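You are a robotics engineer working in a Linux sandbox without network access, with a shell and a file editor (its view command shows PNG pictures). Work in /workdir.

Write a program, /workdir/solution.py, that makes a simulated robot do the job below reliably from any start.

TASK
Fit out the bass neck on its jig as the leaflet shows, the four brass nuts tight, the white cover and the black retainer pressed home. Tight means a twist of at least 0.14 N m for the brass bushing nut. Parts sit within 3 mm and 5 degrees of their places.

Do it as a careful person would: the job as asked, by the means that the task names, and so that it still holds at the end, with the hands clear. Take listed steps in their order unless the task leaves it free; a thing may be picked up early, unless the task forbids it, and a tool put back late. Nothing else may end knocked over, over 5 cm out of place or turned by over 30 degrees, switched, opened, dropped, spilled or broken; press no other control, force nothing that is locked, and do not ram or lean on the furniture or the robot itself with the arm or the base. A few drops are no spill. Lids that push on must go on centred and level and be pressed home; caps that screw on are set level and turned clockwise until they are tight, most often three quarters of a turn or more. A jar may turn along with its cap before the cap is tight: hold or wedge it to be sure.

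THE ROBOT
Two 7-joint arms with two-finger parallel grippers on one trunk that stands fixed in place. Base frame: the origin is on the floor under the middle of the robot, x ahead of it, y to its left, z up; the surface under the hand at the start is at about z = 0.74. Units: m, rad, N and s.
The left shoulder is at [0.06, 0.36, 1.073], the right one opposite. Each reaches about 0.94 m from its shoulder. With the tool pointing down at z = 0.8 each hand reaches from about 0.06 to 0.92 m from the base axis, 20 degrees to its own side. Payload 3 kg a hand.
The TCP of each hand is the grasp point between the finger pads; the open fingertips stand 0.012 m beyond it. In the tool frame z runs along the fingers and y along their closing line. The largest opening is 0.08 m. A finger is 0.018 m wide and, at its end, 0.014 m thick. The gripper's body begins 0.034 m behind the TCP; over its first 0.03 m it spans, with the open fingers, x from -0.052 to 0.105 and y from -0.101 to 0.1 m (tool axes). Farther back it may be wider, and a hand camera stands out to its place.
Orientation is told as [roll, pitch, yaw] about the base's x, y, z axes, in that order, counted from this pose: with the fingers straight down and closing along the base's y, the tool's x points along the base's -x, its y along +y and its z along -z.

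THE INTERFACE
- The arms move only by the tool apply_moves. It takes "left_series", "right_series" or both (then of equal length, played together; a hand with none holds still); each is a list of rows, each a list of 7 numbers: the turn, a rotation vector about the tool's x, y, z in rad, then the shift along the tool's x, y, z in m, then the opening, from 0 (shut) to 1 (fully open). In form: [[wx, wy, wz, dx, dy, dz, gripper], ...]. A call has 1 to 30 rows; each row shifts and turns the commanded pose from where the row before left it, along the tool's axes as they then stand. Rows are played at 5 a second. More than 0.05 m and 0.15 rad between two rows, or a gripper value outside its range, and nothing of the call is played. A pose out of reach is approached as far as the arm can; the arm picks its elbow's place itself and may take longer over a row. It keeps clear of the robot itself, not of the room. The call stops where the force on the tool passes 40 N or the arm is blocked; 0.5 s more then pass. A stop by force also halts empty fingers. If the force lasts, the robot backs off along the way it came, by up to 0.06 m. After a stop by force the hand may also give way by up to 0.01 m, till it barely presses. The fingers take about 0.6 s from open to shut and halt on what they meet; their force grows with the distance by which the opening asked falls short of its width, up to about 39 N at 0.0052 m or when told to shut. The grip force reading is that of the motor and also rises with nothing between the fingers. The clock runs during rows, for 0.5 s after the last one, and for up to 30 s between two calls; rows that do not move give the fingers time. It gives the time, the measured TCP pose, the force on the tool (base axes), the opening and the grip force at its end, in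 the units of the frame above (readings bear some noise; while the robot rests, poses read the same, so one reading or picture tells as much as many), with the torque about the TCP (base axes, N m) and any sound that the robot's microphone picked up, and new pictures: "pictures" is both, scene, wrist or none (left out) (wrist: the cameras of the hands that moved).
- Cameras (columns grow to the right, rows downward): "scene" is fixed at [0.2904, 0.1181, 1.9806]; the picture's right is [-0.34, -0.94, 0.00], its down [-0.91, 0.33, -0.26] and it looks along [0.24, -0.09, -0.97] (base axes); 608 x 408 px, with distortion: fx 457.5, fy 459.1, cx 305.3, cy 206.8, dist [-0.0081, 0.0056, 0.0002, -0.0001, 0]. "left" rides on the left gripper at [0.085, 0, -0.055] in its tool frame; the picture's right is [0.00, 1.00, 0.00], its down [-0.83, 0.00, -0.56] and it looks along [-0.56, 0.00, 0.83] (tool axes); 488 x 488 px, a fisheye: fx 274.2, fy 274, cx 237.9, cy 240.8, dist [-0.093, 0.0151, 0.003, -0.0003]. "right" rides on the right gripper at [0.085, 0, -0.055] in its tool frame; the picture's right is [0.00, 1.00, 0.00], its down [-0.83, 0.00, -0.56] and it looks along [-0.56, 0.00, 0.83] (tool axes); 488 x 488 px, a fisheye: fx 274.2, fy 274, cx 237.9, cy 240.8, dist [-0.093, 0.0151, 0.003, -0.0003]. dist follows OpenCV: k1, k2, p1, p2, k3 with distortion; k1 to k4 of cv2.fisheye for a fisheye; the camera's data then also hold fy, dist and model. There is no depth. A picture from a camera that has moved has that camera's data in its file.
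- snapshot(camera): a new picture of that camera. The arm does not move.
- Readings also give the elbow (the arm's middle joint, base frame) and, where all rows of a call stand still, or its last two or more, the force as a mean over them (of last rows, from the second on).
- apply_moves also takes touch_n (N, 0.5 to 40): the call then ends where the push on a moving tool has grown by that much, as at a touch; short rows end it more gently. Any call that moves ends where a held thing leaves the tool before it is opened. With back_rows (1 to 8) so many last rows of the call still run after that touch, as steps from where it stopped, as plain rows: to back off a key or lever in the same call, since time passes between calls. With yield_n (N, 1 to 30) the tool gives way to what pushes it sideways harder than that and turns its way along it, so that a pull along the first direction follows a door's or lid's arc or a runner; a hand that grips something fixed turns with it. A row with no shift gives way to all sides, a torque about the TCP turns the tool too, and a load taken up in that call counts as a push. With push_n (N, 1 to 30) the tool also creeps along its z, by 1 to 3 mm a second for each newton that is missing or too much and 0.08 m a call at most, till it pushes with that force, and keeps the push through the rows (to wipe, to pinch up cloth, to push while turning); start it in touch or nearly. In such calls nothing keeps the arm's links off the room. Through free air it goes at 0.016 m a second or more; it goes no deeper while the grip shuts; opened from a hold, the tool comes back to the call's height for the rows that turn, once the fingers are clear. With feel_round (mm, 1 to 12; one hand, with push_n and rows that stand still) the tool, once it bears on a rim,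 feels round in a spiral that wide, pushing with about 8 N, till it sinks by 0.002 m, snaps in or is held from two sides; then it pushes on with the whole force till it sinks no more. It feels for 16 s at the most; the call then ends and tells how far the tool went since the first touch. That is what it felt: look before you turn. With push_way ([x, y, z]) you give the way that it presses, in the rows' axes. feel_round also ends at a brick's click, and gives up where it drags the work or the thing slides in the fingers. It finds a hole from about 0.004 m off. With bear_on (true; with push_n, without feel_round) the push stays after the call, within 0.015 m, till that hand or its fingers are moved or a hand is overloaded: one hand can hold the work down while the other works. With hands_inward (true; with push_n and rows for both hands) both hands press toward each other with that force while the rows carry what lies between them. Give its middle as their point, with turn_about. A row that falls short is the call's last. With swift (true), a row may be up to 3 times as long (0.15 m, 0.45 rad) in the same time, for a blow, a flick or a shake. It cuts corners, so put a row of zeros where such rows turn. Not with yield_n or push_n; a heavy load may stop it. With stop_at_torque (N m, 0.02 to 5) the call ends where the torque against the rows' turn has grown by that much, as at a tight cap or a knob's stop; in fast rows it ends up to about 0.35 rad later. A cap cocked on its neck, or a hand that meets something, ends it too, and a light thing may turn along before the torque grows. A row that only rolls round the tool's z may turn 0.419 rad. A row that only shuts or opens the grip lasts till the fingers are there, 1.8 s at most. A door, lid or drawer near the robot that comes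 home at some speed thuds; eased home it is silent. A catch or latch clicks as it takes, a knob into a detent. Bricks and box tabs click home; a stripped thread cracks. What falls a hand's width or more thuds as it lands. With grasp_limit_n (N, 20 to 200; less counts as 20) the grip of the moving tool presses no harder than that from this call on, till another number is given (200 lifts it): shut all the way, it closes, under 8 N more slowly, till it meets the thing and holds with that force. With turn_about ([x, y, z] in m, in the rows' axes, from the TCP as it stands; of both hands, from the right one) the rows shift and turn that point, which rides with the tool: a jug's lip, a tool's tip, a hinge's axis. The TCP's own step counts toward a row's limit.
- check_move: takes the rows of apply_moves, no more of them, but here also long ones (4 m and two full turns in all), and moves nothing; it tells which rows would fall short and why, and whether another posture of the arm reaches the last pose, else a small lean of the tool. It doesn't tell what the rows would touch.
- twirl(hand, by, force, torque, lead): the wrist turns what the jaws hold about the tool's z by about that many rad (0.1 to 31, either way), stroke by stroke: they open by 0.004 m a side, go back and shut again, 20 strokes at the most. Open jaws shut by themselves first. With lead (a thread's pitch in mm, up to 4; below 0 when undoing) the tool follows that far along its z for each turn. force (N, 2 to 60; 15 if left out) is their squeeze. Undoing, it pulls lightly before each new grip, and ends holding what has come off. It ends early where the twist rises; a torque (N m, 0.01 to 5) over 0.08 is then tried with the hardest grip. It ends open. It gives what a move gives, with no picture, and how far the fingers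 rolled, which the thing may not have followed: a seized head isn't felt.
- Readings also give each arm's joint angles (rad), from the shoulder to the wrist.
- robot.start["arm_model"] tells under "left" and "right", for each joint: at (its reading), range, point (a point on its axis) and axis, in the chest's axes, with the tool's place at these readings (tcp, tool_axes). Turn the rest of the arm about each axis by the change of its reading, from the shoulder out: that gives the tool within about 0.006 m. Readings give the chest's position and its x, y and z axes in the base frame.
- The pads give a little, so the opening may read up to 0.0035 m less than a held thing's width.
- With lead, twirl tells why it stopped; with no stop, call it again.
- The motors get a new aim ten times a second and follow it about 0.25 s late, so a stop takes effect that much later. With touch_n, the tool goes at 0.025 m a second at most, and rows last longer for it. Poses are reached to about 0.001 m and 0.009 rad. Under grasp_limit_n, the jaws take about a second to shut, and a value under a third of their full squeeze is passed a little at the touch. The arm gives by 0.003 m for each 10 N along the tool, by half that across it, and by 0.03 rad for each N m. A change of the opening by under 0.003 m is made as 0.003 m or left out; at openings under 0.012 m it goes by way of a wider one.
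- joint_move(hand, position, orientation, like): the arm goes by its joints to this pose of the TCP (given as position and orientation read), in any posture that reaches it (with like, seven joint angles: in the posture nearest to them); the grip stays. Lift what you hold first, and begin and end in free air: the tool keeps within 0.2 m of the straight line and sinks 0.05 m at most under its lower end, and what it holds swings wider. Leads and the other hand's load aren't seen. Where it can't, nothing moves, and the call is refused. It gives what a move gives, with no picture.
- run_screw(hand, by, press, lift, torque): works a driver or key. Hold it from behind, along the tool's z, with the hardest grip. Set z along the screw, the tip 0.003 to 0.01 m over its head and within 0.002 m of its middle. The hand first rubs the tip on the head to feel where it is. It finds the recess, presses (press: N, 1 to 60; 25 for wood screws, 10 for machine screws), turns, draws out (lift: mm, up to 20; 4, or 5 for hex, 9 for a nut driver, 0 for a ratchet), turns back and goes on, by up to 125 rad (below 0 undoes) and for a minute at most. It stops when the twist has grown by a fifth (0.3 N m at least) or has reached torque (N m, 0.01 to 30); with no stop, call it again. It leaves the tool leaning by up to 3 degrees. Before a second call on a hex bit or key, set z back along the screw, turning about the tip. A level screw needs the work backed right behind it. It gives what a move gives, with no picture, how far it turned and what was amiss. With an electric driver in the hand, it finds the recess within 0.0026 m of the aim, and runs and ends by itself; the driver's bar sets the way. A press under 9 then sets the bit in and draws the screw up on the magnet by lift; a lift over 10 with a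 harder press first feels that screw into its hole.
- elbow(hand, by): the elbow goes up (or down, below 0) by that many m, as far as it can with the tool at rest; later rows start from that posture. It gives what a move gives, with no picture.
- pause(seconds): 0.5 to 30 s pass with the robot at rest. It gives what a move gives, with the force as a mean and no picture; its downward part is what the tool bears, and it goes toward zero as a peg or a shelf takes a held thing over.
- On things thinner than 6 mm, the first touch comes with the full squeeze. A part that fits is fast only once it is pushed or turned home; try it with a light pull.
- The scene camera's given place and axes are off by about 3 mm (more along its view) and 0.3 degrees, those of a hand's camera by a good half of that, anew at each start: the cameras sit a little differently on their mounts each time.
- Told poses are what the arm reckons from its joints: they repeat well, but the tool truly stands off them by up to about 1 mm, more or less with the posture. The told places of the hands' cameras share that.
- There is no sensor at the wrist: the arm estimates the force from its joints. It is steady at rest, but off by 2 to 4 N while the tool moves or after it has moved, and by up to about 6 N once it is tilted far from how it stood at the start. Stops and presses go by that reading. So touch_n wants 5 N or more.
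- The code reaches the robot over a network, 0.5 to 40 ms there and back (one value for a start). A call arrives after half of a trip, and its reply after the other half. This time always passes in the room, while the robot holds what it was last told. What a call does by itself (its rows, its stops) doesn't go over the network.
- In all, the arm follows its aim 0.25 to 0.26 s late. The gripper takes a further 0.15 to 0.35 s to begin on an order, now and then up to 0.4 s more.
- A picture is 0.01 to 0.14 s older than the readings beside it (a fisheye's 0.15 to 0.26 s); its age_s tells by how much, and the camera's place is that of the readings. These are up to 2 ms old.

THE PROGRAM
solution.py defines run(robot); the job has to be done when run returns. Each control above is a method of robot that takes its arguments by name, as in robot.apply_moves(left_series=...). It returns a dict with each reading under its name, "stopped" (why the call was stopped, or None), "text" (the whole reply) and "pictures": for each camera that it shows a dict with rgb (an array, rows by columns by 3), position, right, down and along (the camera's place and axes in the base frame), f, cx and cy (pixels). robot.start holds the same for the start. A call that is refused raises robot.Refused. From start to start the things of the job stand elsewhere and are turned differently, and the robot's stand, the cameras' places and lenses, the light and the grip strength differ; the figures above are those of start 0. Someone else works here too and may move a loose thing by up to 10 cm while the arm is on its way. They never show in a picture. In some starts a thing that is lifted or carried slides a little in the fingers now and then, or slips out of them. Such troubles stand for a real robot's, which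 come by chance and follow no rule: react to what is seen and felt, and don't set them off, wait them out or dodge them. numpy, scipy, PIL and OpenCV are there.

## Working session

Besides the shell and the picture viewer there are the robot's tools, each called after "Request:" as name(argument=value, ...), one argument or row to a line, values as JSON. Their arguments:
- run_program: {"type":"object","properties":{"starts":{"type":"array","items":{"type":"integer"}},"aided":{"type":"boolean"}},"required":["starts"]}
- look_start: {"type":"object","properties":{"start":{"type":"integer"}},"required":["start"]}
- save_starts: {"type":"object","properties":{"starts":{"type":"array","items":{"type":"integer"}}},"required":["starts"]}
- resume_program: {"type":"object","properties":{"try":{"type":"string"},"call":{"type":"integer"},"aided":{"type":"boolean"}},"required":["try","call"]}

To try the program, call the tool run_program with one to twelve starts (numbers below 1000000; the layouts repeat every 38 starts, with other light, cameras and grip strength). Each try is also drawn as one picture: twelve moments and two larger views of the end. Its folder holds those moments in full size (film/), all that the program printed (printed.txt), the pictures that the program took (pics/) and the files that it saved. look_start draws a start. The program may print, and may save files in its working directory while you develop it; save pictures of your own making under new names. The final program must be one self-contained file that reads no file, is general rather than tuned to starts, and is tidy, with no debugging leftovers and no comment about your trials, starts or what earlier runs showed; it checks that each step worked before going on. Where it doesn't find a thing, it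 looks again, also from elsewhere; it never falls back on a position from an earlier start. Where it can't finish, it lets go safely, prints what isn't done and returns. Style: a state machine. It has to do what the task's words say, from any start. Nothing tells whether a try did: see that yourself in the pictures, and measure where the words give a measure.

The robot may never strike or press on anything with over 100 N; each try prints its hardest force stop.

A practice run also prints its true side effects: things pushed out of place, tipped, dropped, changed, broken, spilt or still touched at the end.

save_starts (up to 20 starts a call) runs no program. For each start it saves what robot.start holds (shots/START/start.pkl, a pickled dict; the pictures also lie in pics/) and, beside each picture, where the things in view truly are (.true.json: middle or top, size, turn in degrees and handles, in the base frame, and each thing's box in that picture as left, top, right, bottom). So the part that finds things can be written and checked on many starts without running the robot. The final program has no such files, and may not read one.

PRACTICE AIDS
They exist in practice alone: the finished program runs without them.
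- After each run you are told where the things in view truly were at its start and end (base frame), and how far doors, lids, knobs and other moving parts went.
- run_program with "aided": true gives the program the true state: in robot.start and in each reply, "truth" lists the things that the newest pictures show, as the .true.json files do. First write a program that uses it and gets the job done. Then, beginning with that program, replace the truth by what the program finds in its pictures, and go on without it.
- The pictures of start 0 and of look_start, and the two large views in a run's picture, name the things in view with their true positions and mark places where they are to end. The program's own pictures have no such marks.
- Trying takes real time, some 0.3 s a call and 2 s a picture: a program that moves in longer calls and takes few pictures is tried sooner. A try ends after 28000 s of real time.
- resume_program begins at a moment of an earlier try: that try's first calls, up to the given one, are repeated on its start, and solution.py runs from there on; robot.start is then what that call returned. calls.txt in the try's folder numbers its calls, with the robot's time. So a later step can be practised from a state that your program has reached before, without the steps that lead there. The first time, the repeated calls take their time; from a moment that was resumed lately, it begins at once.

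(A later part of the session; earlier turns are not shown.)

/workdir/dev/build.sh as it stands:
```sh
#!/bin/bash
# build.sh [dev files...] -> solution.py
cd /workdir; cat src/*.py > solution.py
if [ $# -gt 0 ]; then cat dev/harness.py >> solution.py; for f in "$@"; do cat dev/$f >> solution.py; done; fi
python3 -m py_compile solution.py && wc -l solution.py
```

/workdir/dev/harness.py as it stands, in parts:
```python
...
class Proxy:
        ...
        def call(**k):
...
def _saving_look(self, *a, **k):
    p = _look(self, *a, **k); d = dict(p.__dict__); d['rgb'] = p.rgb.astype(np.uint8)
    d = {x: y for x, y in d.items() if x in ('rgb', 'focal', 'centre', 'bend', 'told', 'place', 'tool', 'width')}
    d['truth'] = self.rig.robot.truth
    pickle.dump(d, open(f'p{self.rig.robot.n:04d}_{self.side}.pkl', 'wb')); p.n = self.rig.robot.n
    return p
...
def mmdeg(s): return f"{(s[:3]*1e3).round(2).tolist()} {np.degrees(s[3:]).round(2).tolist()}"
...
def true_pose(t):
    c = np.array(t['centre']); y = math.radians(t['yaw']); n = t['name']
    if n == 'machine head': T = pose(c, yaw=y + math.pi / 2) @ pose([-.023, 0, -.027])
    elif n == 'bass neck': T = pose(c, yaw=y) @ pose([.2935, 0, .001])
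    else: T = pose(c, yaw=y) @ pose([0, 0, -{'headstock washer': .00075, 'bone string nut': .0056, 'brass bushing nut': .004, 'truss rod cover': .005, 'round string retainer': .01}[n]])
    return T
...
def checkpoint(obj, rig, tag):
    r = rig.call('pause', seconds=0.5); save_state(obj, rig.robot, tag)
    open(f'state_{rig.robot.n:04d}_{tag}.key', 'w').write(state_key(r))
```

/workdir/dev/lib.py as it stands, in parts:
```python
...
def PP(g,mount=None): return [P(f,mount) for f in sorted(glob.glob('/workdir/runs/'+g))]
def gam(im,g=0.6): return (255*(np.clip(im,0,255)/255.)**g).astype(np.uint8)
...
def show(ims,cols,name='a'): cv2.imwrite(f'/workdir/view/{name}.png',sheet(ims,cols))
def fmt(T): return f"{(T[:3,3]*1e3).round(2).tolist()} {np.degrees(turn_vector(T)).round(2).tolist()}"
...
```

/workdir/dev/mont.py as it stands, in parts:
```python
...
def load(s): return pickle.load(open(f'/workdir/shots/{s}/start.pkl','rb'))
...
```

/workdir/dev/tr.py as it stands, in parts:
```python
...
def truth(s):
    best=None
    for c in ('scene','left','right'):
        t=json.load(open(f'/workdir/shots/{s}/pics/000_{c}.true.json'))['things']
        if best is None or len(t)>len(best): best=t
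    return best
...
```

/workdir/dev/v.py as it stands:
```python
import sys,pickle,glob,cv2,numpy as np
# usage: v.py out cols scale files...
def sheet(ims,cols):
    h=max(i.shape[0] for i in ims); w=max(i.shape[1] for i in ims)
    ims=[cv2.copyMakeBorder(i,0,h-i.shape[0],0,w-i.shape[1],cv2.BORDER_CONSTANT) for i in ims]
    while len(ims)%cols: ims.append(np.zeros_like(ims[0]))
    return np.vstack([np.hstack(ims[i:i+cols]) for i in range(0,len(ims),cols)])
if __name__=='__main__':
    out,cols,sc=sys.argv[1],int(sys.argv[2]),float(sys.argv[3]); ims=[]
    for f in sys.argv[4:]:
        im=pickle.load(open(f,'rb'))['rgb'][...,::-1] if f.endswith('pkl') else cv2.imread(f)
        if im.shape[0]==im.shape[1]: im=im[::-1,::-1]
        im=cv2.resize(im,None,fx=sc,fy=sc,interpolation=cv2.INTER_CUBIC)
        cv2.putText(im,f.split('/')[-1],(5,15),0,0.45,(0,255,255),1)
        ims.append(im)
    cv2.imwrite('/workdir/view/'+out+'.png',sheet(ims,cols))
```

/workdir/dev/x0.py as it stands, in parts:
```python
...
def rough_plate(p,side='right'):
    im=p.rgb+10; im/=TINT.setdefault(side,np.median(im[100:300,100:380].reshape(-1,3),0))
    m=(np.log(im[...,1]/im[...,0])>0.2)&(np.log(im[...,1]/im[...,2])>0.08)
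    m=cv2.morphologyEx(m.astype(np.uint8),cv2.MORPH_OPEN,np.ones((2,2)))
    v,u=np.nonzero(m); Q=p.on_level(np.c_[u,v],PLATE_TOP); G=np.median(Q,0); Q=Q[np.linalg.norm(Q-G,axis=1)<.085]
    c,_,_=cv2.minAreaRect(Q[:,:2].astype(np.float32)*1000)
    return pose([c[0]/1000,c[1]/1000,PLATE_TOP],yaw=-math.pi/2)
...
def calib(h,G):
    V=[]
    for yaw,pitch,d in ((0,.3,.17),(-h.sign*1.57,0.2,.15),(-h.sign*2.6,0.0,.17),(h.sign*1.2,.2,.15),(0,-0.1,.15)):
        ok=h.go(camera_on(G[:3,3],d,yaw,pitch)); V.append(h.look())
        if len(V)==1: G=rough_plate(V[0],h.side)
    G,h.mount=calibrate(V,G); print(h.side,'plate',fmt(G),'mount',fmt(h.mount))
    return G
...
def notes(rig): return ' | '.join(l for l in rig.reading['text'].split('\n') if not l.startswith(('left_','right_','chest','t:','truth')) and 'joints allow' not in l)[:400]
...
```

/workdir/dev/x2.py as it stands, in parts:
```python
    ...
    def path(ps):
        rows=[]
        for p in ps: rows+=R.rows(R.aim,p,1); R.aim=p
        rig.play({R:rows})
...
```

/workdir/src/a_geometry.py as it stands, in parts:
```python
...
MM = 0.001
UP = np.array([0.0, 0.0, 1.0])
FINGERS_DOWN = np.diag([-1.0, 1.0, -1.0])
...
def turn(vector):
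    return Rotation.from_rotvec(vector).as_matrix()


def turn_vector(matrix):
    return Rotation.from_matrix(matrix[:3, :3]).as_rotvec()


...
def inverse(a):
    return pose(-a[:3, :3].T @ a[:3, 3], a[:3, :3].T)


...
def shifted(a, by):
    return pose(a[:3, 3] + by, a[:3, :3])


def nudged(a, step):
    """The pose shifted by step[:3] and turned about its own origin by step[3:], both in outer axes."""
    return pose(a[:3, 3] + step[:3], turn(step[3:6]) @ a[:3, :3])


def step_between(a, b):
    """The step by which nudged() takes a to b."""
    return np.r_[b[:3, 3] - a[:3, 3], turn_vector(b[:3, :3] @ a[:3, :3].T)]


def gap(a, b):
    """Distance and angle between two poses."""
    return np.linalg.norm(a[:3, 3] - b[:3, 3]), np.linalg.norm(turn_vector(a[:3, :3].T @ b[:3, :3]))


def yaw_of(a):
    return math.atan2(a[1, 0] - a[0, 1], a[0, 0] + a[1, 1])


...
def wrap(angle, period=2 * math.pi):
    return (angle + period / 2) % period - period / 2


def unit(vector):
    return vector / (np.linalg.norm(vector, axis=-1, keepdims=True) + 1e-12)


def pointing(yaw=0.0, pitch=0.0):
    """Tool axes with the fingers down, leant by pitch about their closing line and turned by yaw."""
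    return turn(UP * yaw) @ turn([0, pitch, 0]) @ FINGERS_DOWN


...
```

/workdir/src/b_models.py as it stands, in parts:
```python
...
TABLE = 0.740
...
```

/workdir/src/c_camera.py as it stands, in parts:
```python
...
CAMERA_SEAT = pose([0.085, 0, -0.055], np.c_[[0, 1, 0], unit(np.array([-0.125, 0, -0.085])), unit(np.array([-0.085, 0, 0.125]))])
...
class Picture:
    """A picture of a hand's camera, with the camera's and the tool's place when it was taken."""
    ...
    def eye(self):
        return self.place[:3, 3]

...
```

Request:
resume_program(
  try="016_start5",
  call=470,
  aided=true,
)

```text
start 5: the program ran to its end; ended at 751 s after 207 calls; force stops 3, the hardest at 47 N; side effects: none; picture: runs/017_start5/film.png
truly, at the start (base frame, m): machine head middle [0.322, -0.201, 0.767], turned -168.0 degrees; machine head middle [0.339, -0.314, 0.767], turned -174.0 degrees; machine head middle [0.418, -0.264, 0.767], turned -33.0 degrees; machine head middle [0.376, -0.17, 0.767], turned -173.0 degrees; bass neck middle [0.385, 0.314, 0.753], turned -93.0 degrees; headstock washer middle [0.525, -0.077, 0.757], turned -90.0 degrees; headstock washer middle [0.525, -0.129, 0.757], turned -90.0 degrees; headstock washer middle [0.525, -0.181, 0.757], turned -90.0 degrees; headstock washer middle [0.525, -0.233, 0.757], turned -90.0 degrees; bone string nut middle [0.616, -0.047, 0.754], turned -71.0 degrees; brass bushing nut middle [0.48, 0.152, 0.744], turned -113.0 degrees; brass bushing nut middle [0.458, -0.127, 0.744], turned 162.0 degrees; brass bushing nut middle [0.505, -0.383, 0.744], turned 30.0 degrees; brass bushing nut middle [0.657, -0.302, 0.744], turned -6.0 degrees; truss rod cover middle [0.538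, -0.02, 0.745], turned 26.0 degrees; round string retainer middle [0.446, -0.197, 0.75], turned -77.0 degrees
truly, at the end (base frame, m): machine head middle [0.612, 0.04, 0.797], turned -91.0 degrees; machine head middle [0.518, 0.04, 0.797], turned 90.0 degrees; machine head middle [0.611, 0.105, 0.797], turned -90.0 degrees; machine head middle [0.518, 0.105, 0.797], turned 90.0 degrees; bass neck middle [0.563, 0.366, 0.797], turned -90.0 degrees; headstock washer middle [0.588, 0.04, 0.8], turned -93.0 degrees; headstock washer middle [0.559, 0.043, 0.8], turned -101.0 degrees; headstock washer middle [0.588, 0.105, 0.8], turned -89.0 degrees; headstock washer middle [0.541, 0.105, 0.8], turned -88.0 degrees; bone string nut middle [0.618, -0.041, 0.742], turned -83.0 degrees; brass bushing nut middle [0.48, 0.152, 0.744], turned -113.0 degrees; brass bushing nut middle [0.589, 0.04, 0.804], turned 116.0 degrees; brass bushing nut middle [0.505, -0.383, 0.744], turned 30.0 degrees; brass bushing nut middle [0.657, -0.302, 0.744], turned -6.0 degrees; truss rod cover middle [0.538, -0.02, 0.745], turned 26.0 degrees; round string retainer middle [0.564, 0.072, 0.8], turned -76.0 degrees
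line, as far along as the tool got
[([0.564, 0.072, 0.8], -78.0, 0)]
    press 20 [566.21, 71.62, 821.98] [0.0 F [0.4, -1.8, 0.2] w 0.0 21.7 stopped in row 5 (right hand): the force on the tool changed []
stops so far: 12, the hardest at 57 N | stopped in row 5 (right hand): the force on the tool changed by as much as was asked; the commanded pose now lies on the row's line, as far along as the tool got
[([0.564, 0.072, 0.8], -78.0, 0)]
    press 30 [567.11, 71.52, 822.38] [0.0 F [3.0, -4.1, 2.3] w 0.0 21.1 stopped in row 6 (right hand): the force on the tool changed []
stops so far: 12, the hardest at 57 N | stopped in row 6 (right hand): the force on the tool changed by as much as was asked; the commanded pose now lies on the row's line, as far along as the tool got
[([0.564, 0.072, 0.8], -77.0, 0)]
truss rod cover [0.39, -0.3, 0.0] [0.0, -0.0, -0.71] 0.81
   at [0.54, 0.06, 53.1] [1.01, -0.1, 0.4]
    closed [537.82, -18.24, 809.7] [-41 F [-1.1, 2.7, 5.4] w 0.0 21.3  []
   in hand [0.09, 0.85, 0.0] [0.0, -0.0, -1.07] 0.24 0.0
   head [-0.94, -1.74, 0.0] [0.0, -0.0, 0.19] 0.77 431
   in hand [0.08, -0.14, 0.05] [0.14, 0.07, 1.87] 0.16 0.0
   land 4 [-0.08, -0.25, -0.52] [0.09, -0.15, 0.23]
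   down True [0.02, -0.05, -2.92] [0.09, -0.15, 0.23] 0.0 stops so far: 14, the hardest at 57 N
[]
654
   feel [-5.23, 1.15, -50.9] [-0.21, -0.06, 2.95] the right tool went since the first touch: [-0.0057, 0.0024, 0.0] | stops so far: 14, the hardest at 57 N
[]
[]
    press 10 [555.72, 151.74, 810.43] [11 F [1.2, -1.6, 0.7] w 0.0 21.1 stopped in row 6 (right hand): the force on the tool changed []
stops so far: 14, the hardest at 57 N | stopped in row 6 (right hand): the force on the tool changed by as much as was asked; the commanded pose now lies on the row's line, as far along as the tool got
[]
    press 20 [555.63, 151.44, 809.94] [11 F [-0.4, -2.8, 0.3] w 0.0 20.9 stopped in row 5 (right hand): the force on the tool changed []
stops so far: 14, the hardest at 57 N | stopped in row 5 (right hand): the force on the tool changed by as much as was asked; the commanded pose now lies on the row's line, as far along as the tool got
[]
    press 30 [556.42, 151.44, 810.03] [11 F [0.4, -2.3, 0.9] w 0.0 21.3 stopped in row 7 (right hand): the force on the tool changed []
stops so far: 14, the hardest at 57 N | stopped in row 7 (right hand): the force on the tool changed by as much as was asked; the commanded pose now lies on the row's line, as far along as the tool got
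[]
```

```bash
cd /workdir; cut -c1-330 runs/017_start5/printed.txt
```

```text
resume [553.6, [0.5891, 0.0396, 0.8661], [0.4492, 0.4997, 1.0008]] (np.float64(0.00039999999999995595), '/workdir/runs/016_start5/state_0470_tight.pkl')
base 0.737 [0.12, -0.15, 0.02]
  turn (0.707, 0.16, 0.0182, '') [132.0] [-91.0, 90.0, -90.0, 90.0] [-90.0]
  turn (0.667, 0.1, 0.0182, '') [130.0] [-91.0, 90.0, -90.0, 90.0] [-90.0]
  turn (0.625, 0.16, 0.0182, '') [128.0] [-91.0, 90.0, -90.0, 90.0] [-90.0]
  turn (0.586, 0.16, 0.0182, '') [126.0] [-91.0, 90.0, -90.0, 90.0] [-90.0]
  turn (0.548, 0.23, 0.0185, '') [124.0] [-91.0, 90.0, -90.0, 90.0] [-90.0]
  turn (0.509, 0.31, 0.0185, '') [122.0] [-91.0, 90.0, -90.0, 90.0] [-90.0]
  turn (0.468, 0.27, 0.0185, '') [120.0] [-91.0, 90.0, -90.0, 90.0] [-90.0]
  turn (0.428, 0.26, 0.0187, '') [119.0] [-91.0, 90.0, -90.0, 90.0] [-90.0]
  turn (0.387, 0.21, 0.019, '') [119.0] [-91.0, 90.0, -90.0, 90.0] [-90.0]
  turn (0.351, 0.1, 0.0192, '') [118.0] [-91.0, 90.0, -90.0, 90.0] [-90.0]
  turn (0.312, 0.12, 0.0194, '') [118.0] [-91.0, 90.0, -90.0, 90.0] [-90.0]
  turn (0.268, 0.23, 0.0197, '') [118.0] [-91.0, 90.0, -90.0, 90.0] [-90.0]
  turn (0.227, 0.26, 0.0199, '') [117.0] [-91.0, 90.0, -90.0, 90.0] [-90.0]
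  turn (0.187, 0.26, 0.0202, '') [117.0] [-91.0, 90.0, -90.0, 90.0] [-90.0]
  turn (0.147, 0.14, 0.0204, '') [117.0] [-91.0, 90.0, -90.0, 90.0] [-90.0]
  turn (0.105, 0.16, 0.0206, '') [116.0] [-91.0, 90.0, -90.0, 90.0] [-90.0]
  turn (0.068, 0.14, 0.0206, '') [116.0] [-91.0, 90.0, -90.0, 90.0] [-90.0]
  turn (0.028, 0.06, 0.0209, '') [116.0] [-91.0, 90.0, -90.0, 90.0] [-90.0]
  turn (-0.012, 0.14, 0.0209, '') [116.0] [-91.0, 90.0, -90.0, 90.0] [-90.0]
  turn (-0.058, 0.11, 0.0209, '') [116.0] [-91.0, 90.0, -90.0, 90.0] [-90.0]
  turn (-0.094, 0.16, 0.0209, '') [116.0] [-92.0, 90.0, -90.0, 90.0] [-90.0]
  turn (-0.14, 0.01, 0.0209, '') [116.0] [-92.0, 90.0, -90.0, 90.0] [-90.0]
  turn (-0.176, 0.06, 0.0206, '') [116.0] [-92.0, 90.0, -90.0, 90.0] [-90.0]
  turn (-0.22, 0.03, 0.0206, '') [116.0] [-92.0, 90.0, -90.0, 90.0] [-90.0]
  turn (-0.255, 0.02, 0.0204, '') [116.0] [-92.0, 90.0, -90.0, 90.0] [-90.0]
  turn (-0.297, 0.01, 0.0204, '') [116.0] [-92.0, 90.0, -90.0, 90.0] [-90.0]
  turn (-0.338, 0.01, 0.0202, '') [116.0] [-92.0, 90.0, -90.0, 90.0] [-90.0]
  turn (-0.378, 0.02, 0.0197, '') [116.0] [-92.0, 90.0, -90.0, 90.0] [-90.0]
  turn (-0.421, -0.01, 0.0194, '') [116.0] [-92.0, 90.0, -90.0, 90.0] [-90.0]
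  turn (-0.459, -0.05, 0.0192, '') [116.0] [-92.0, 90.0, -90.0, 90.0] [-90.0]
bone string nut [-0.95, 0.67, 0.0] [-0.0, -0.0, 1.16] 0.17
   at [1.13, -0.38, 3.63] [0.06, -0.11, -0.11]
    closed [615.39, -53.51, 770.43] [-1 F [0.5, -3.0, 1.9] w 0.0 0.0 stopped in row 1 (right hand): the force on the tool passed  []
   in hand [1.92, -0.1, 0.03] [-0.0, -0.0, 0.68] 0.15 0.0
   head [-0.92, -1.02, 0.0] [-0.0, 0.0, -0.18] 0.59 714
   in hand [-0.21, 0.56, -0.0] [0.0, 0.0, 0.06] 0.16 0.0
   land 1 [-0.11, -0.15, -1.01] [0.21, -0.02, 0.08]
   down True [-0.11, 0.05, -3.91] [0.21, -0.02, 0.08] 0.0
[]
552
round string retainer [0.09, 0.29, -0.0] [-0.0, 0.0, 0.01] 0.43
   at [1.09, 0.61, 3.42] [0.29, -0.08, -0.05]
    closed [447.18, -196.1, 767.42] [0. F [-2.3, 0.2, 0.8] w 0.0175 27.0  []
   in hand [-1.81, 0.08, -0.03] [0.0, 0.0, 0.03] 0.48 0.0175
   head [-0.63, -0.26, 0.0] [0.0, 0.0, -0.28] 0.59 836
   in hand [-1.86, 0.18, -0.04] [0.0, 0.0, 0.0] 0.47 0.0175
   land 5 [0.04, 0.16, -0.09] [0.28, -0.09, -0.05]
   down False [-0.26, 0.26, 7.61] [0.28, -0.09, -0.05] 0.0175 stops so far: 12, the hardest at 57 N | stopped in row 3 (right hand): the force on the tool changed by as much as was asked; the commanded pose now lies on the row's line, as far along as the tool got
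[([0.565, 0.073, 0.809], -77.0, 1)]
   feel [-0.86, -0.05, -1.7] [0.18, -0.31, -0.06] the right tool went since the first touch: [-0.0006, -0.0004, -0.0091] | heard: snap | stops so far: 12, the hardest at 57 N | stopped in row 3 (right hand): it sank and bears again, or is held from two sides; the commanded pose is now the measured one
[([0.564, 0.072, 0.8], -78.0, 0)]
[([0.564, 0.072, 0.8], -78.0, 0)]
    press 10 [566.3, 72.04, 821.77] [0.03 F [1.4, -1.2, 1.3] w 0.0 21.2 stopped in row 7 (right hand): the force on the tool changed []
stops so far: 12, the hardest at 57 N | stopped in row 7 (right hand): the force on the tool changed by as much as was asked; the commanded pose now lies on the row's line, as far along as the tool got
[([0.564, 0.072, 0.8], -78.0, 0)]
    press 20 [566.21, 71.62, 821.98] [0.0 F [0.4, -1.8, 0.2] w 0.0 21.7 stopped in row 5 (right hand): the force on the tool changed []
stops so far: 12, the hardest at 57 N | stopped in row 5 (right hand): the force on the tool changed by as much as was asked; the commanded pose now lies on the row's line, as far along as the tool got
[([0.564, 0.072, 0.8], -78.0, 0)]
    press 30 [567.11, 71.52, 822.38] [0.0 F [3.0, -4.1, 2.3] w 0.0 21.1 stopped in row 6 (right hand): the force on the tool changed []
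stops so far: 12, the hardest at 57 N | stopped in row 6 (right hand): the force on the tool changed by as much as was asked; the commanded pose now lies on the row's line, as far along as the tool got
[([0.564, 0.072, 0.8], -77.0, 0)]
truss rod cover [0.39, -0.3, 0.0] [0.0, -0.0, -0.71] 0.81
   at [0.54, 0.06, 53.1] [1.01, -0.1, 0.4]
    closed [537.82, -18.24, 809.7] [-41 F [-1.1, 2.7, 5.4] w 0.0 21.3  []
   in hand [0.09, 0.85, 0.0] [0.0, -0.0, -1.07] 0.24 0.0
   head [-0.94, -1.74, 0.0] [0.0, -0.0, 0.19] 0.77 431
   in hand [0.08, -0.14, 0.05] [0.14, 0.07, 1.87] 0.16 0.0
   land 4 [-0.08, -0.25, -0.52] [0.09, -0.15, 0.23]
   down True [0.02, -0.05, -2.92] [0.09, -0.15, 0.23] 0.0 stops so far: 14, the hardest at 57 N
[]
654
   feel [-5.23, 1.15, -50.9] [-0.21, -0.06, 2.95] the right tool went since the first touch: [-0.0057, 0.0024, 0.0] | stops so far: 14, the hardest at 57 N
[]
[]
    press 10 [555.72, 151.74, 810.43] [11 F [1.2, -1.6, 0.7] w 0.0 21.1 stopped in row 6 (right hand): the force on the tool changed []
stops so far: 14, the hardest at 57 N | stopped in row 6 (right hand): the force on the tool changed by as much as was asked; the commanded pose now lies on the row's line, as far along as the tool got
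[]
    press 20 [555.63, 151.44, 809.94] [11 F [-0.4, -2.8, 0.3] w 0.0 20.9 stopped in row 5 (right hand): the force on the tool changed []
stops so far: 14, the hardest at 57 N | stopped in row 5 (right hand): the force on the tool changed by as much as was asked; the commanded pose now lies on the row's line, as far along as the tool got
[]
    press 30 [556.42, 151.44, 810.03] [11 F [0.4, -2.3, 0.9] w 0.0 21.3 stopped in row 7 (right hand): the force on the tool changed []
stops so far: 14, the hardest at 57 N | stopped in row 7 (right hand): the force on the tool changed by as much as was asked; the commanded pose now lies on the row's line, as far along as the tool got
[]
```

```bash
cd /workdir && for d in runs/0*; do [ -f $d/log.txt ] && echo $d $(grep -o "grasp_force=[0-9.]*" $d/log.txt | cut -d= -f2 | sort -n | tail -1); done; python3 - <<'E'
import sys; sys.path.insert(0,'dev')
from lib import *
V=PP('017_start5/p0*.pkl')
print([v.name[-14:-10] for v in V])
print([t for t in V[0].truth if 'bone' in t['name']])
show([cv2.resize(gam(v.rgb[::-1,::-1,::-1][60:360,94:394]),(420,420),interpolation=cv2.INTER_CUBIC) for v in V[:3]+V[7:10]],3)
E
```

```text
runs/007_start5 0.2
runs/007_start7 0.2
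runs/008_start5 27.6
runs/008_start7 45.0
runs/009_start5 0.2
runs/010_start5 0.2
runs/011_start7 34.7
runs/012_start4 36.5
runs/012_start5 27.5
runs/012_start7 45.0
runs/013_start5 27.2
runs/015_start5 27.7
runs/016_start5 27.6
runs/017_start5 28.0
['0525', '0528', '0532', '0537', '0540', '0544', '0547', '0551', '0557', '0560', '0564', '0569', '0572', '0576', '0580', '0584', '0588', '0592', '0595', '0598', '0602', '0607', '0611', '0615', '0620', '0623', '0627', '0631', '0634', '0638', '0642', '0646', '0650', '0653', '0657', '0661', '0666', '0670', '0674', '0677']
[{'name': 'bone string nut', 'centre': [0.615, -0.054, 0.754], 'size': [0.005, 0.04, 0.012], 'yaw': -70.0, 'tilt': 0, 'foot_top_z': [0.748, 0.759]}]
```

View /workdir/view/a.png

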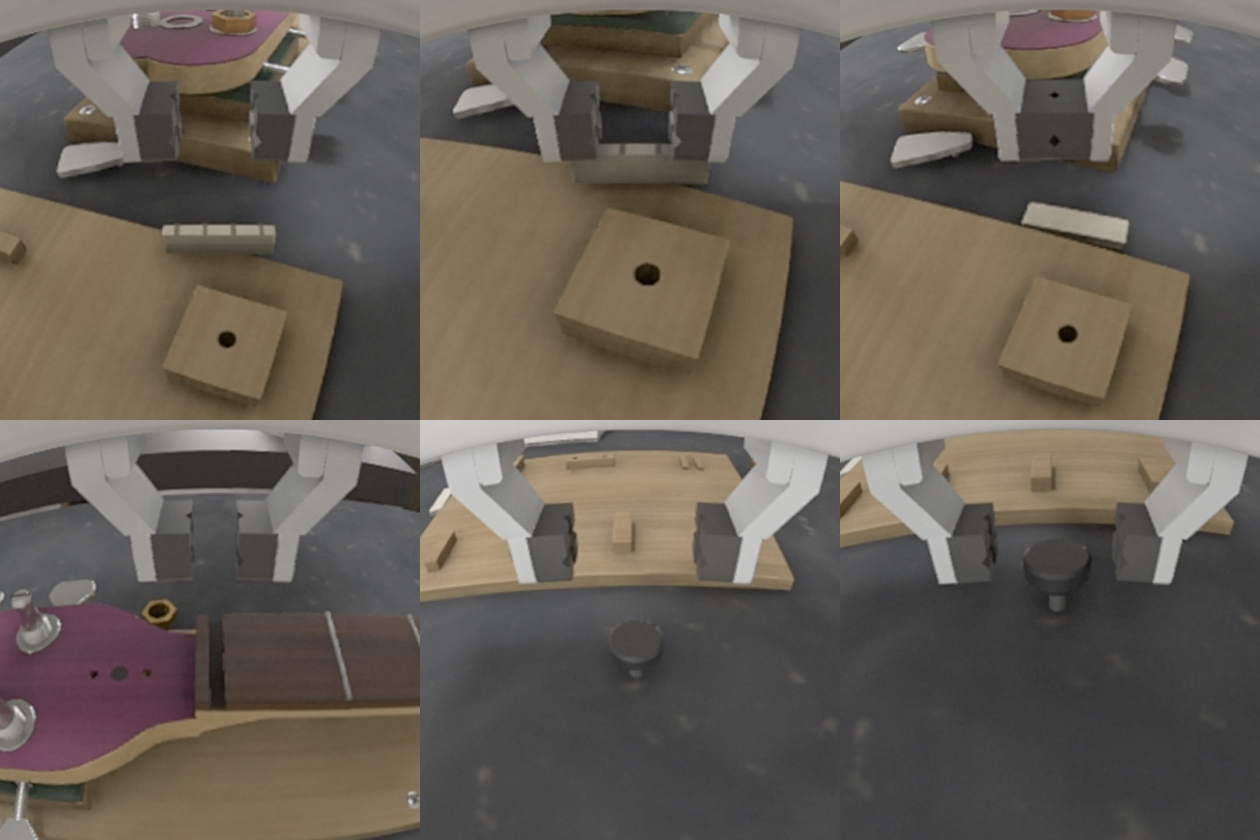

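```bash
cd /workdir && cat dev/tr.py; python3 - <<'E'
import sys,os,glob,re; sys.path.insert(0,'dev')
from tr import truth
import pickle, numpy as np
G=pickle.load(open('dev/G.pkl','rb'))
for s in range(38):
    T=truth(s); T=T if isinstance(T,list) else list(T.values())
    out=[]
    for t in T:
        if t.get('tilt',0)>3 or (t['name'] not in('headstock washer','bass neck') and t['foot_top_z'][0]>.7495): out.append(f"{t['name'].split()[0]} c={t['centre']} tilt={t['tilt']} z={t['foot_top_z']}")
    if out: print(s,np.round(G[s][:2],3),'; '.join(out))
for d in ('015_start5','017_start5','012_start4'):
    L={int(l.split()[0]):float(l.split()[1][2:]) for l in open(f'runs/{d}/log.txt')}
    F=sorted(glob.glob(f'runs/{d}/p0*.pkl')); n=[int(re.search(r'p(\d{4})_',f).group(1)) for f in F]
    print(d,'pics',len(F),'calls',n[-1]-n[0],'sim',L[n[-1]]-L[n[0]],'real',os.path.getmtime(F[-1])-os.path.getmtime(F[0]))
E
```

```text
import json,collections
def truth(s):
    best=None
    for c in ('scene','left','right'):
        t=json.load(open(f'/workdir/shots/{s}/pics/000_{c}.true.json'))['things']
        if best is None or len(t)>len(best): best=t
    return best
if __name__=='__main__':
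  for n in ('bass neck','bone string nut','truss rod cover','round string retainer'):
    print(n)
    for s in range(40):
        for t in truth(s):
            if t['name']==n: print(' ',s,t['centre'],t['yaw'],t['tilt'],t['foot_top_z'],[k for k in t if k not in('name','centre','size','yaw','tilt','foot_top_z','box')], len(truth(s)))
0 [ 0.661 -0.026] bone c=[0.787, -0.286, 0.75] tilt=14 z=[0.74, 0.76]
2 [ 0.615 -0.026] brass c=[0.719, -0.324, 0.75] tilt=41 z=[0.739, 0.761]
3 [ 0.665 -0.075] brass c=[0.764, -0.316, 0.75] tilt=42 z=[0.738, 0.763]
9 [ 0.715 -0.078] bone c=[0.715, -0.183, 0.751] tilt=15 z=[0.74, 0.761]
10 [0.663 0.073] truss c=[0.575, 0.041, 0.745] tilt=180 z=[0.74, 0.75]
12 [0.615 0.023] round c=[0.559, -0.066, 0.746] tilt=64 z=[0.732, 0.761]
14 [0.619 0.019] brass c=[0.72, -0.194, 0.749] tilt=36 z=[0.739, 0.76]
15 [0.615 0.073] truss c=[0.677, -0.21, 0.753] tilt=19 z=[0.745, 0.761]
18 [0.663 0.065] bone c=[0.673, -0.302, 0.75] tilt=13 z=[0.74, 0.76]
19 [ 0.767 -0.081] truss c=[0.84, -0.179, 0.745] tilt=180 z=[0.74, 0.75]
20 [ 0.665 -0.076] round c=[0.671, -0.185, 0.754] tilt=145 z=[0.738, 0.77]
24 [0.714 0.027] round c=[0.813, 0.111, 0.75] tilt=180 z=[0.74, 0.76]
25 [ 0.717 -0.075] truss c=[0.717, -0.173, 0.745] tilt=31 z=[0.735, 0.754]
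27 [0.52  0.172] truss c=[0.619, -0.095, 0.749] tilt=27 z=[0.734, 0.763]
31 [0.717 0.023] brass c=[0.727, -0.319, 0.75] tilt=42 z=[0.737, 0.762]
32 [0.666 0.022] brass c=[0.661, -0.086, 0.748] tilt=25 z=[0.738, 0.758]
015_start5 pics 52 calls 201 sim 300.5 real 762.339822769165
017_start5 pics 40 calls 152 sim 148.5999999999999 real 438.9096601009369
012_start4 pics 33 calls 135 sim 154.9 real 222.14549016952515
```

```bash
cd /workdir && ls runs/006_start0 runs/006_start21 | head -50; cat dev/e3.py | head -60; python3 - <<'E'
import sys; sys.path.insert(0,'dev')
from lib import *
V=PP('006_start21/snap_*')
for v in V: print(v.name[-20:],fmt(v.tool))
show([gam(v.rgb[::-1,::-1,::-1]) for v in V[:9]],3)
E
```

```text
runs/006_start0:
calls.txt
film
film.png
pics
printed.txt
snap_001_left_over.pkl
snap_002_right_over.pkl
snap_003_right_sv.pkl
snap_004_left_sv.pkl
snap_005_right_sv.pkl
snap_006_right_sv.pkl
snap_007_right_sv.pkl
snap_008_left_sv.pkl
snap_009_left_sv.pkl
solution.py

runs/006_start21:
calls.txt
film
film.png
pics
printed.txt
snap_001_left_over.pkl
snap_002_right_over.pkl
snap_003_right_sv.pkl
snap_004_left_sv.pkl
snap_005_right_sv.pkl
snap_006_right_sv.pkl
snap_007_right_sv.pkl
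snap_008_left_sv.pkl
snap_009_left_sv.pkl
solution.py
def both(x,tl,tr):
    a=x.rows('left',np.array(tl[0]),tl[1],step=0.05); b=x.rows('right',np.array(tr[0]),tr[1],step=0.05)
    n=max(len(a),len(b))+1; Z=[0,0,0,0,0,0,1.]
    a+=[Z]*(n-len(a)); b+=[Z]*(n-len(b))
    x.last=x.r.apply_moves(left_series=a,right_series=b,pictures='none')
    if x.last['stopped']: print(x.last['stopped'])
def run(robot):
    x=X(robot); t0=time.time(); print(t0)
    both(x,([0.50,0.30,1.10],down(0,0.15)),([0.50,-0.2,1.10],down(0,0.15)))
    x.snap('left','_over'); c=x.snap('right','_over')['pictures']['right']
    im=c['rgb'].astype(float)+10; im/=np.median(im[100:300,100:380].reshape(-1,3),0)
    m=(np.log(im[...,1]/im[...,0])>0.2)&(np.log(im[...,1]/im[...,2])>0.08)
    m=cv2.morphologyEx(m.astype(np.uint8),cv2.MORPH_OPEN,np.ones((2,2)))
    v,u=np.nonzero(m); G=np.median(onz(c,np.c_[u,v],.774),0); print('G',G,len(u))
    gx,gy=G[:2]
    both(x,([gx-0.12,gy+0.55,1.0],down(0,0.25)),([gx-0.17,gy-0.33,0.95],down(0,0.3))); x.snap('right','_sv'); x.snap('left','_sv')
    for px,py,yw,p in ((gx-0.17,gy-0.08,0,0.3),(gx+0.06,gy-0.38,0,0.15),(gx+0.06,gy-0.16,0,0.1)):
        x.play('right',x.rows('right',np.array([px,py,0.95]),down(yw,p),step=0.05)+[[0,0,0,0,0,0,1.]]); x.snap('right','_sv')
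    both(x,([gx-0.15,gy+0.15,0.95],down(0,0.3)),([gx-0.1,gy-0.4,1.0],down(0,0.0))); x.snap('left','_sv')
    x.play('left',x.rows('left',np.array([gx+0.04,gy+0.12,0.95]),down(0,0.1),step=0.05)+[[0,0,0,0,0,0,1.]]); x.snap('left','_sv')
    print(time.time(),time.time()-t0)
ap_001_left_over.pkl [499.66, 299.99, 1100.07] [0.56, -171.52, -0.08]
p_002_right_over.pkl [499.01, -199.63, 1099.3] [-0.21, -171.39, 0.04]
nap_003_right_sv.pkl [448.73, -253.99, 948.96] [0.34, -163.09, -0.13]
snap_004_left_sv.pkl [498.77, 625.64, 998.7] [-0.57, -165.69, 0.42]
nap_005_right_sv.pkl [447.95, -3.0, 948.4] [0.14, -162.52, 0.4]
nap_006_right_sv.pkl [678.72, -303.8, 949.39] [0.35, -171.31, 0.03]
nap_007_right_sv.pkl [679.14, -83.17, 949.44] [-0.42, -174.59, -0.18]
snap_008_left_sv.pkl [469.65, 225.87, 949.19] [0.11, -162.59, -0.08]
snap_009_left_sv.pkl [657.95, 197.33, 949.77] [0.06, -174.33, 0.18]
```

View /workdir/view/a.png

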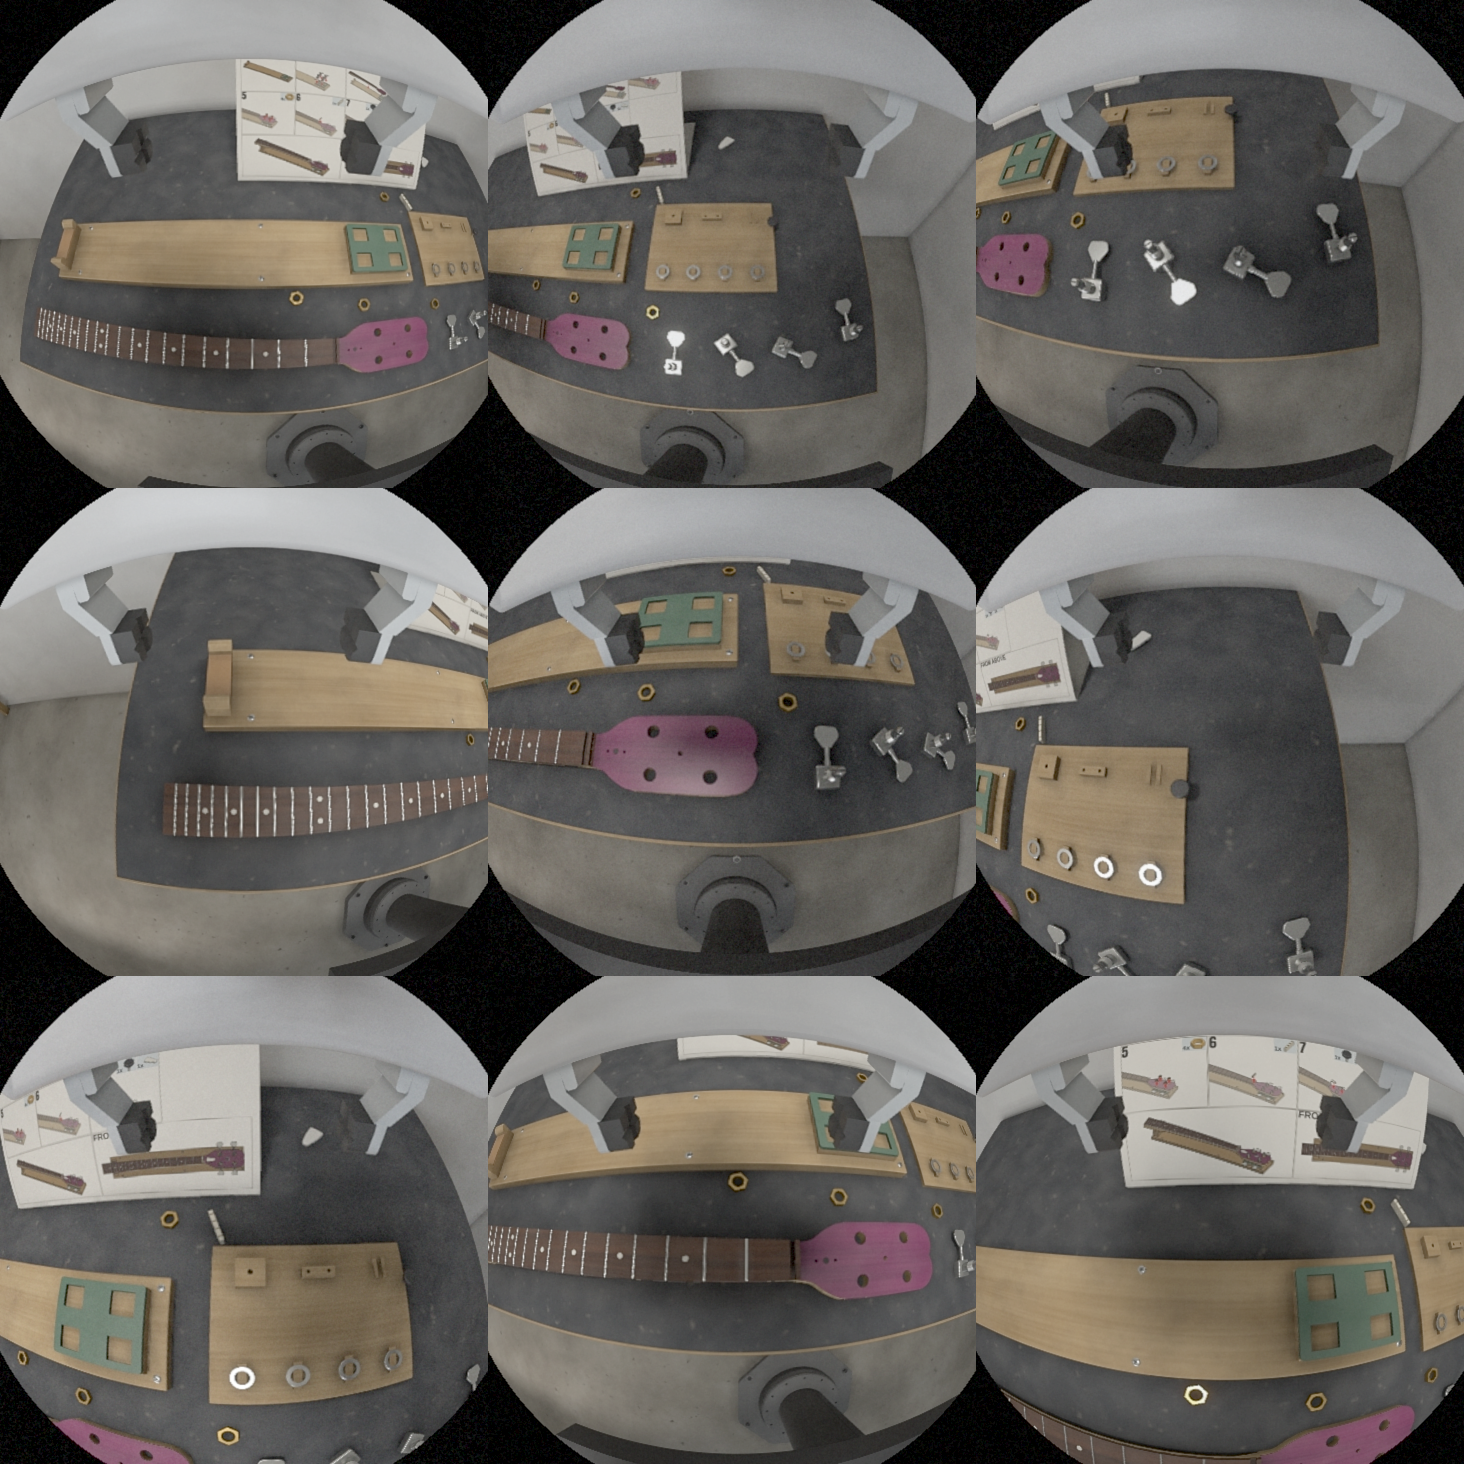

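```bash
cd /workdir
cat > src/d_hand.py <<'E'


# ---------------------------------------------------------------- the robot

class Trouble(Exception):
    """A step did not work out."""


class Rig:
    """The robot with its two hands and its newest readings."""

    def __init__(self, robot):
        self.robot, self.reading = robot, robot.start
        self.left, self.right = Hand(self, "left"), Hand(self, "right")
        self.hands = (self.right, self.left)

    def other(self, hand):
        return self.left if hand is self.right else self.right

    def play(self, series, pictures="none", **options):
        """Plays each hand's rows; tells whether they ran to their end."""
        length = max(len(rows) for rows in series.values())
        for first in range(0, length, 30):
            last = min(first + 30, length)
            parts = {hand.side + "_series": (rows + [[0.0] * 6 + rows[-1][6:]] * length)[first:last]
                     for hand, rows in series.items()}
            self.reading = self.robot.apply_moves(pictures=pictures if last == length else "none", **parts, **options)
            if self.reading["stopped"]:
                for hand in series:
                    hand.aim = hand.pose
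                return False
        return True

    def go(self, targets, speed=0.24, rest=0, **options):
        """Moves the hands to their targets together; tells whether they got there without a stop."""
        count = max(hand.rows_needed(hand.aim, target, speed) for hand, target in targets.items())
        series = {hand: hand.rows(hand.aim, target, count) + [hand.row()] * rest for hand, target in targets.items()}
        return self.play(series, **options) and all([hand.arrive(target) for hand, target in targets.items()])


class Hand:
    """One arm with its gripper and camera. aim is the pose that its motors are taken to aim at."""

    def __init__(self, rig, side):
        self.rig, self.side, self.sign = rig, side, 1 if side == "left" else -1
        self.shoulder = np.array([0.06, 0.36 * self.sign, 1.073])
        self.mount, self.bias = np.eye(4), np.zeros(6)
        self.aim, self.opening = self.pose, self.width

    def read(self, name):
        return self.rig.reading[f"{self.side}_{name}"]

    @property
    def pose(self):
        axes = Rotation.from_euler("xyz", self.read("orientation")).as_matrix() @ FINGERS_DOWN
        return nudged(pose(self.read("position"), axes), self.bias)

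    @property
    def width(self):
        return self.read("width")

    def bearing(self, place):
        return math.atan2(place[1] - self.shoulder[1], place[0] - self.shoulder[0])

    def wrist(self, tool):
        """How far the last joint stands from the middle of its range at this pose."""
        return wrap(yaw_of(tool[:3, :3] @ FINGERS_DOWN) - self.bearing(tool[:3, 3]) + self.sign * math.pi / 4)

    def spare_reach(self, tool):
        """How much farther the arm could stretch at this pose."""
        arm = tool[:3, 3] - 0.21 * tool[:3, 2] - self.shoulder
        along = arm @ tool[:3, 2]
        return 0.719 - math.hypot(along, np.linalg.norm(arm - along * tool[:3, 2]) - 0.088)

    def swing(self, start, end):
        """The turn from one pose to the other: about the vertical, the way that the wrist allows, and the rest."""
        yaw = self.wrist(end) - self.wrist(start) + self.bearing(end[:3, 3]) - self.bearing(start[:3, 3])
        return yaw, turn_vector(start[:3, :3].T @ turn(-UP * yaw) @ end[:3, :3])

    def rows_needed(self, start, end, speed):
        yaw, rest = self.swing(start, end)
        return max(1, math.ceil(gap(start, end)[0] * 5 / speed), math.ceil((abs(yaw) + np.linalg.norm(rest)) / 0.145))

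    def row(self, roll=0.0, ahead=0.0):
        return [0.0, 0.0, roll, 0.0, 0.0, ahead, float(np.clip(self.opening / 0.08, 0, 1))]

    def rows(self, start, end, count):
        yaw, rest = self.swing(start, end)
        poses = [pose(start[:3, 3] + share * (end - start)[:3, 3], turn(UP * yaw * share) @ start[:3, :3] @ turn(rest * share))
                 for share in np.linspace(0, 1, count + 1)]
        steps = [inverse(a) @ b for a, b in zip(poses, poses[1:])]
        return [turn_vector(step).tolist() + step[:3, 3].tolist() + self.row()[6:] for step in steps]

    def arrive(self, target):
        """Takes in where the tool has come to rest; tells whether that is at the target."""
        far, turned = gap(self.pose, target)
        near = far < 8 * MM and turned < 0.08
        self.aim = nudged(target, 0.4 * step_between(target, self.pose)) if near else self.pose
        return near

    def go(self, target, speed=0.24, **options):
        return self.rig.go({self: target}, speed, **options)

    def follow(self, stations, speed=0.24, rest=0, **options):
        """Moves through several poses in one go, with a short halt at each corner."""
        rows = []
        for start, end in zip([self.aim] + stations, stations):
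            rows += [self.row()] * bool(rows) + self.rows(start, end, self.rows_needed(start, end, speed))
        return self.rig.play({self: rows + [self.row()] * rest}, **options) and self.arrive(stations[-1])

    def land(self, target, tolerance):
        """Comes to the target, anew if need be, till the tool stands within the tolerance sideways."""
        self.go(target, 0.1, rest=1)
        for _ in range(6):
            miss = step_between(target, self.pose)
            if np.linalg.norm(miss[:2]) < tolerance and np.linalg.norm(miss[3:]) < 0.012:
                break
            self.follow([shifted(target, np.array([2, 2, 3]) * MM), target], rest=1)

    def set_opening(self, width, **options):
        self.opening = width
        return self.rig.play({self: [self.row()]}, **options)

    def look(self):
        """A picture of the hand's camera, whose told place also shows how far the tool's reading is off."""
        self.rig.play({self: [self.row()]}, pictures="wrist")
        picture = Picture(self.rig.reading["pictures"][self.side], self.width, self.mount)
        change = step_between(self.pose, picture.tool)
        self.bias, self.aim = self.bias + change, nudged(self.aim, change)
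        return picture


def camera_on(spot, distance, yaw=0.0, pitch=0.0):
    """The tool's pose at which its camera looks straight at the spot."""
    axes = pointing(yaw, pitch)
    return pose(spot - axes @ (CAMERA_SEAT[:3, 3] + distance * CAMERA_SEAT[:3, 2]), axes)
E
python3 - <<'E'
s=open('/workdir/dev/harness.py').read()
s=s.replace("""    else: T = pose(c, yaw=y) @""","""    else: T = pose(c, yaw=y + (math.pi / 2 if 'bone' in n else 0)) @""")
s=s.replace("r = rig.call('pause', seconds=0.5); save_state","r = rig.reading = rig.robot.pause(seconds=0.5); save_state")
s=s.replace("d['truth'] = self.rig.robot.truth","d['truth'] = self.rig.robot.truth; d['side'] = self.side")
open('/workdir/dev/harness.py','w').write(s)
E
cat > dev/x7.py <<'E'
def clamp(h,T,m=.03):
    for _ in range(40):
        if h.spare_reach(T)>m: break
        T=shifted(T,-.005*unit((T[:3,3]-h.shoulder)*[1,1,0]))
    return T
def run(robot):
    robot=Proxy(robot); rig=Rig(robot); R,L=rig.right,rig.left; al=robot.truth
    rig.go({L:pose([.45,.5,1.05],pointing()),R:pose([.5,-.15,1.10],pointing(0,.15))})
    G=rough_plate(R.look()); G=calib(R,G); g=G[:3,3]*[1,1,0]+UP*TABLE
    for dx,dy,yaw in ((-.1,.05,0),(-.1,-.15,0),(-.1,-.35,0),(.12,-.35,1.6),(.12,-.17,2.6),(.1,.03,2.6)):
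        ok=R.go(clamp(R,camera_on(g+[dx,dy,0],.26,yaw,.35))); R.look()
        if not ok: print('short',dx,dy,rig.reading['stopped'])
    for t in al:
        if t['name'][:4] in('bone','trus','roun') or t['tilt']>3:
            c=np.array(t['centre']); b=R.bearing(c); near=c[0]>g[0]+.05 and c[1]>g[1]-.3
            for yaw in ((b-1.,b,b+1.) if near else (b-1.2,b+.8,b+2.9)):
                T=clamp(R,camera_on(c,.15,yaw,.1)); ok=R.follow([shifted(T,UP*.03),T]); R.look()
                if not ok: print('short',t['name'],rig.reading['stopped'])
    if abs(g[0]-.615)<.01 and abs(g[1]+.026)<.01:
        R.go(pose([.45,-.2,1.0],pointing(0))); L.go(pose([.45,.25,1.0],pointing(0)))
        H=np.array([.42,0,.97]); A=pose(H,pointing(math.pi/2,-math.pi/2)); B=pose(H,turn([-math.pi/2,0,0])@pointing(0))
        R.opening=.04;L.opening=.03
        print(rig.go({R:A,L:B@pose([0,0,-.15])}),R.read('joint angles'),L.read('joint angles')); L.look(); R.look()
        for d in (.06,.02,.01,0,-.005):
            print(d,L.go(B@pose([0,0,-d]),.05),mmdeg(step_between(B,L.pose)),mmdeg(step_between(A,R.pose)),L.read('force'),notes(rig))
            if d in(.06,0): L.look(); R.look()
        L.go(B@pose([0,0,-.2])); print(L.go(pose([.45,.25,1.0],pointing(0))),R.go(pose([.45,-.1,.97],pointing(0))))
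        R.opening=.08
        for yaw in (0,1.57):
            R.go(pose([.45,-.1,.97],pointing(yaw)))
            print(L.go(camera_on(np.array([.45,-.1,1.02]),.25,-1.57,-.9))); L.look(); print('R',R.look().tool.tolist())
E
dev/build.sh x0.py x7.py
```

```text
687 solution.py
```

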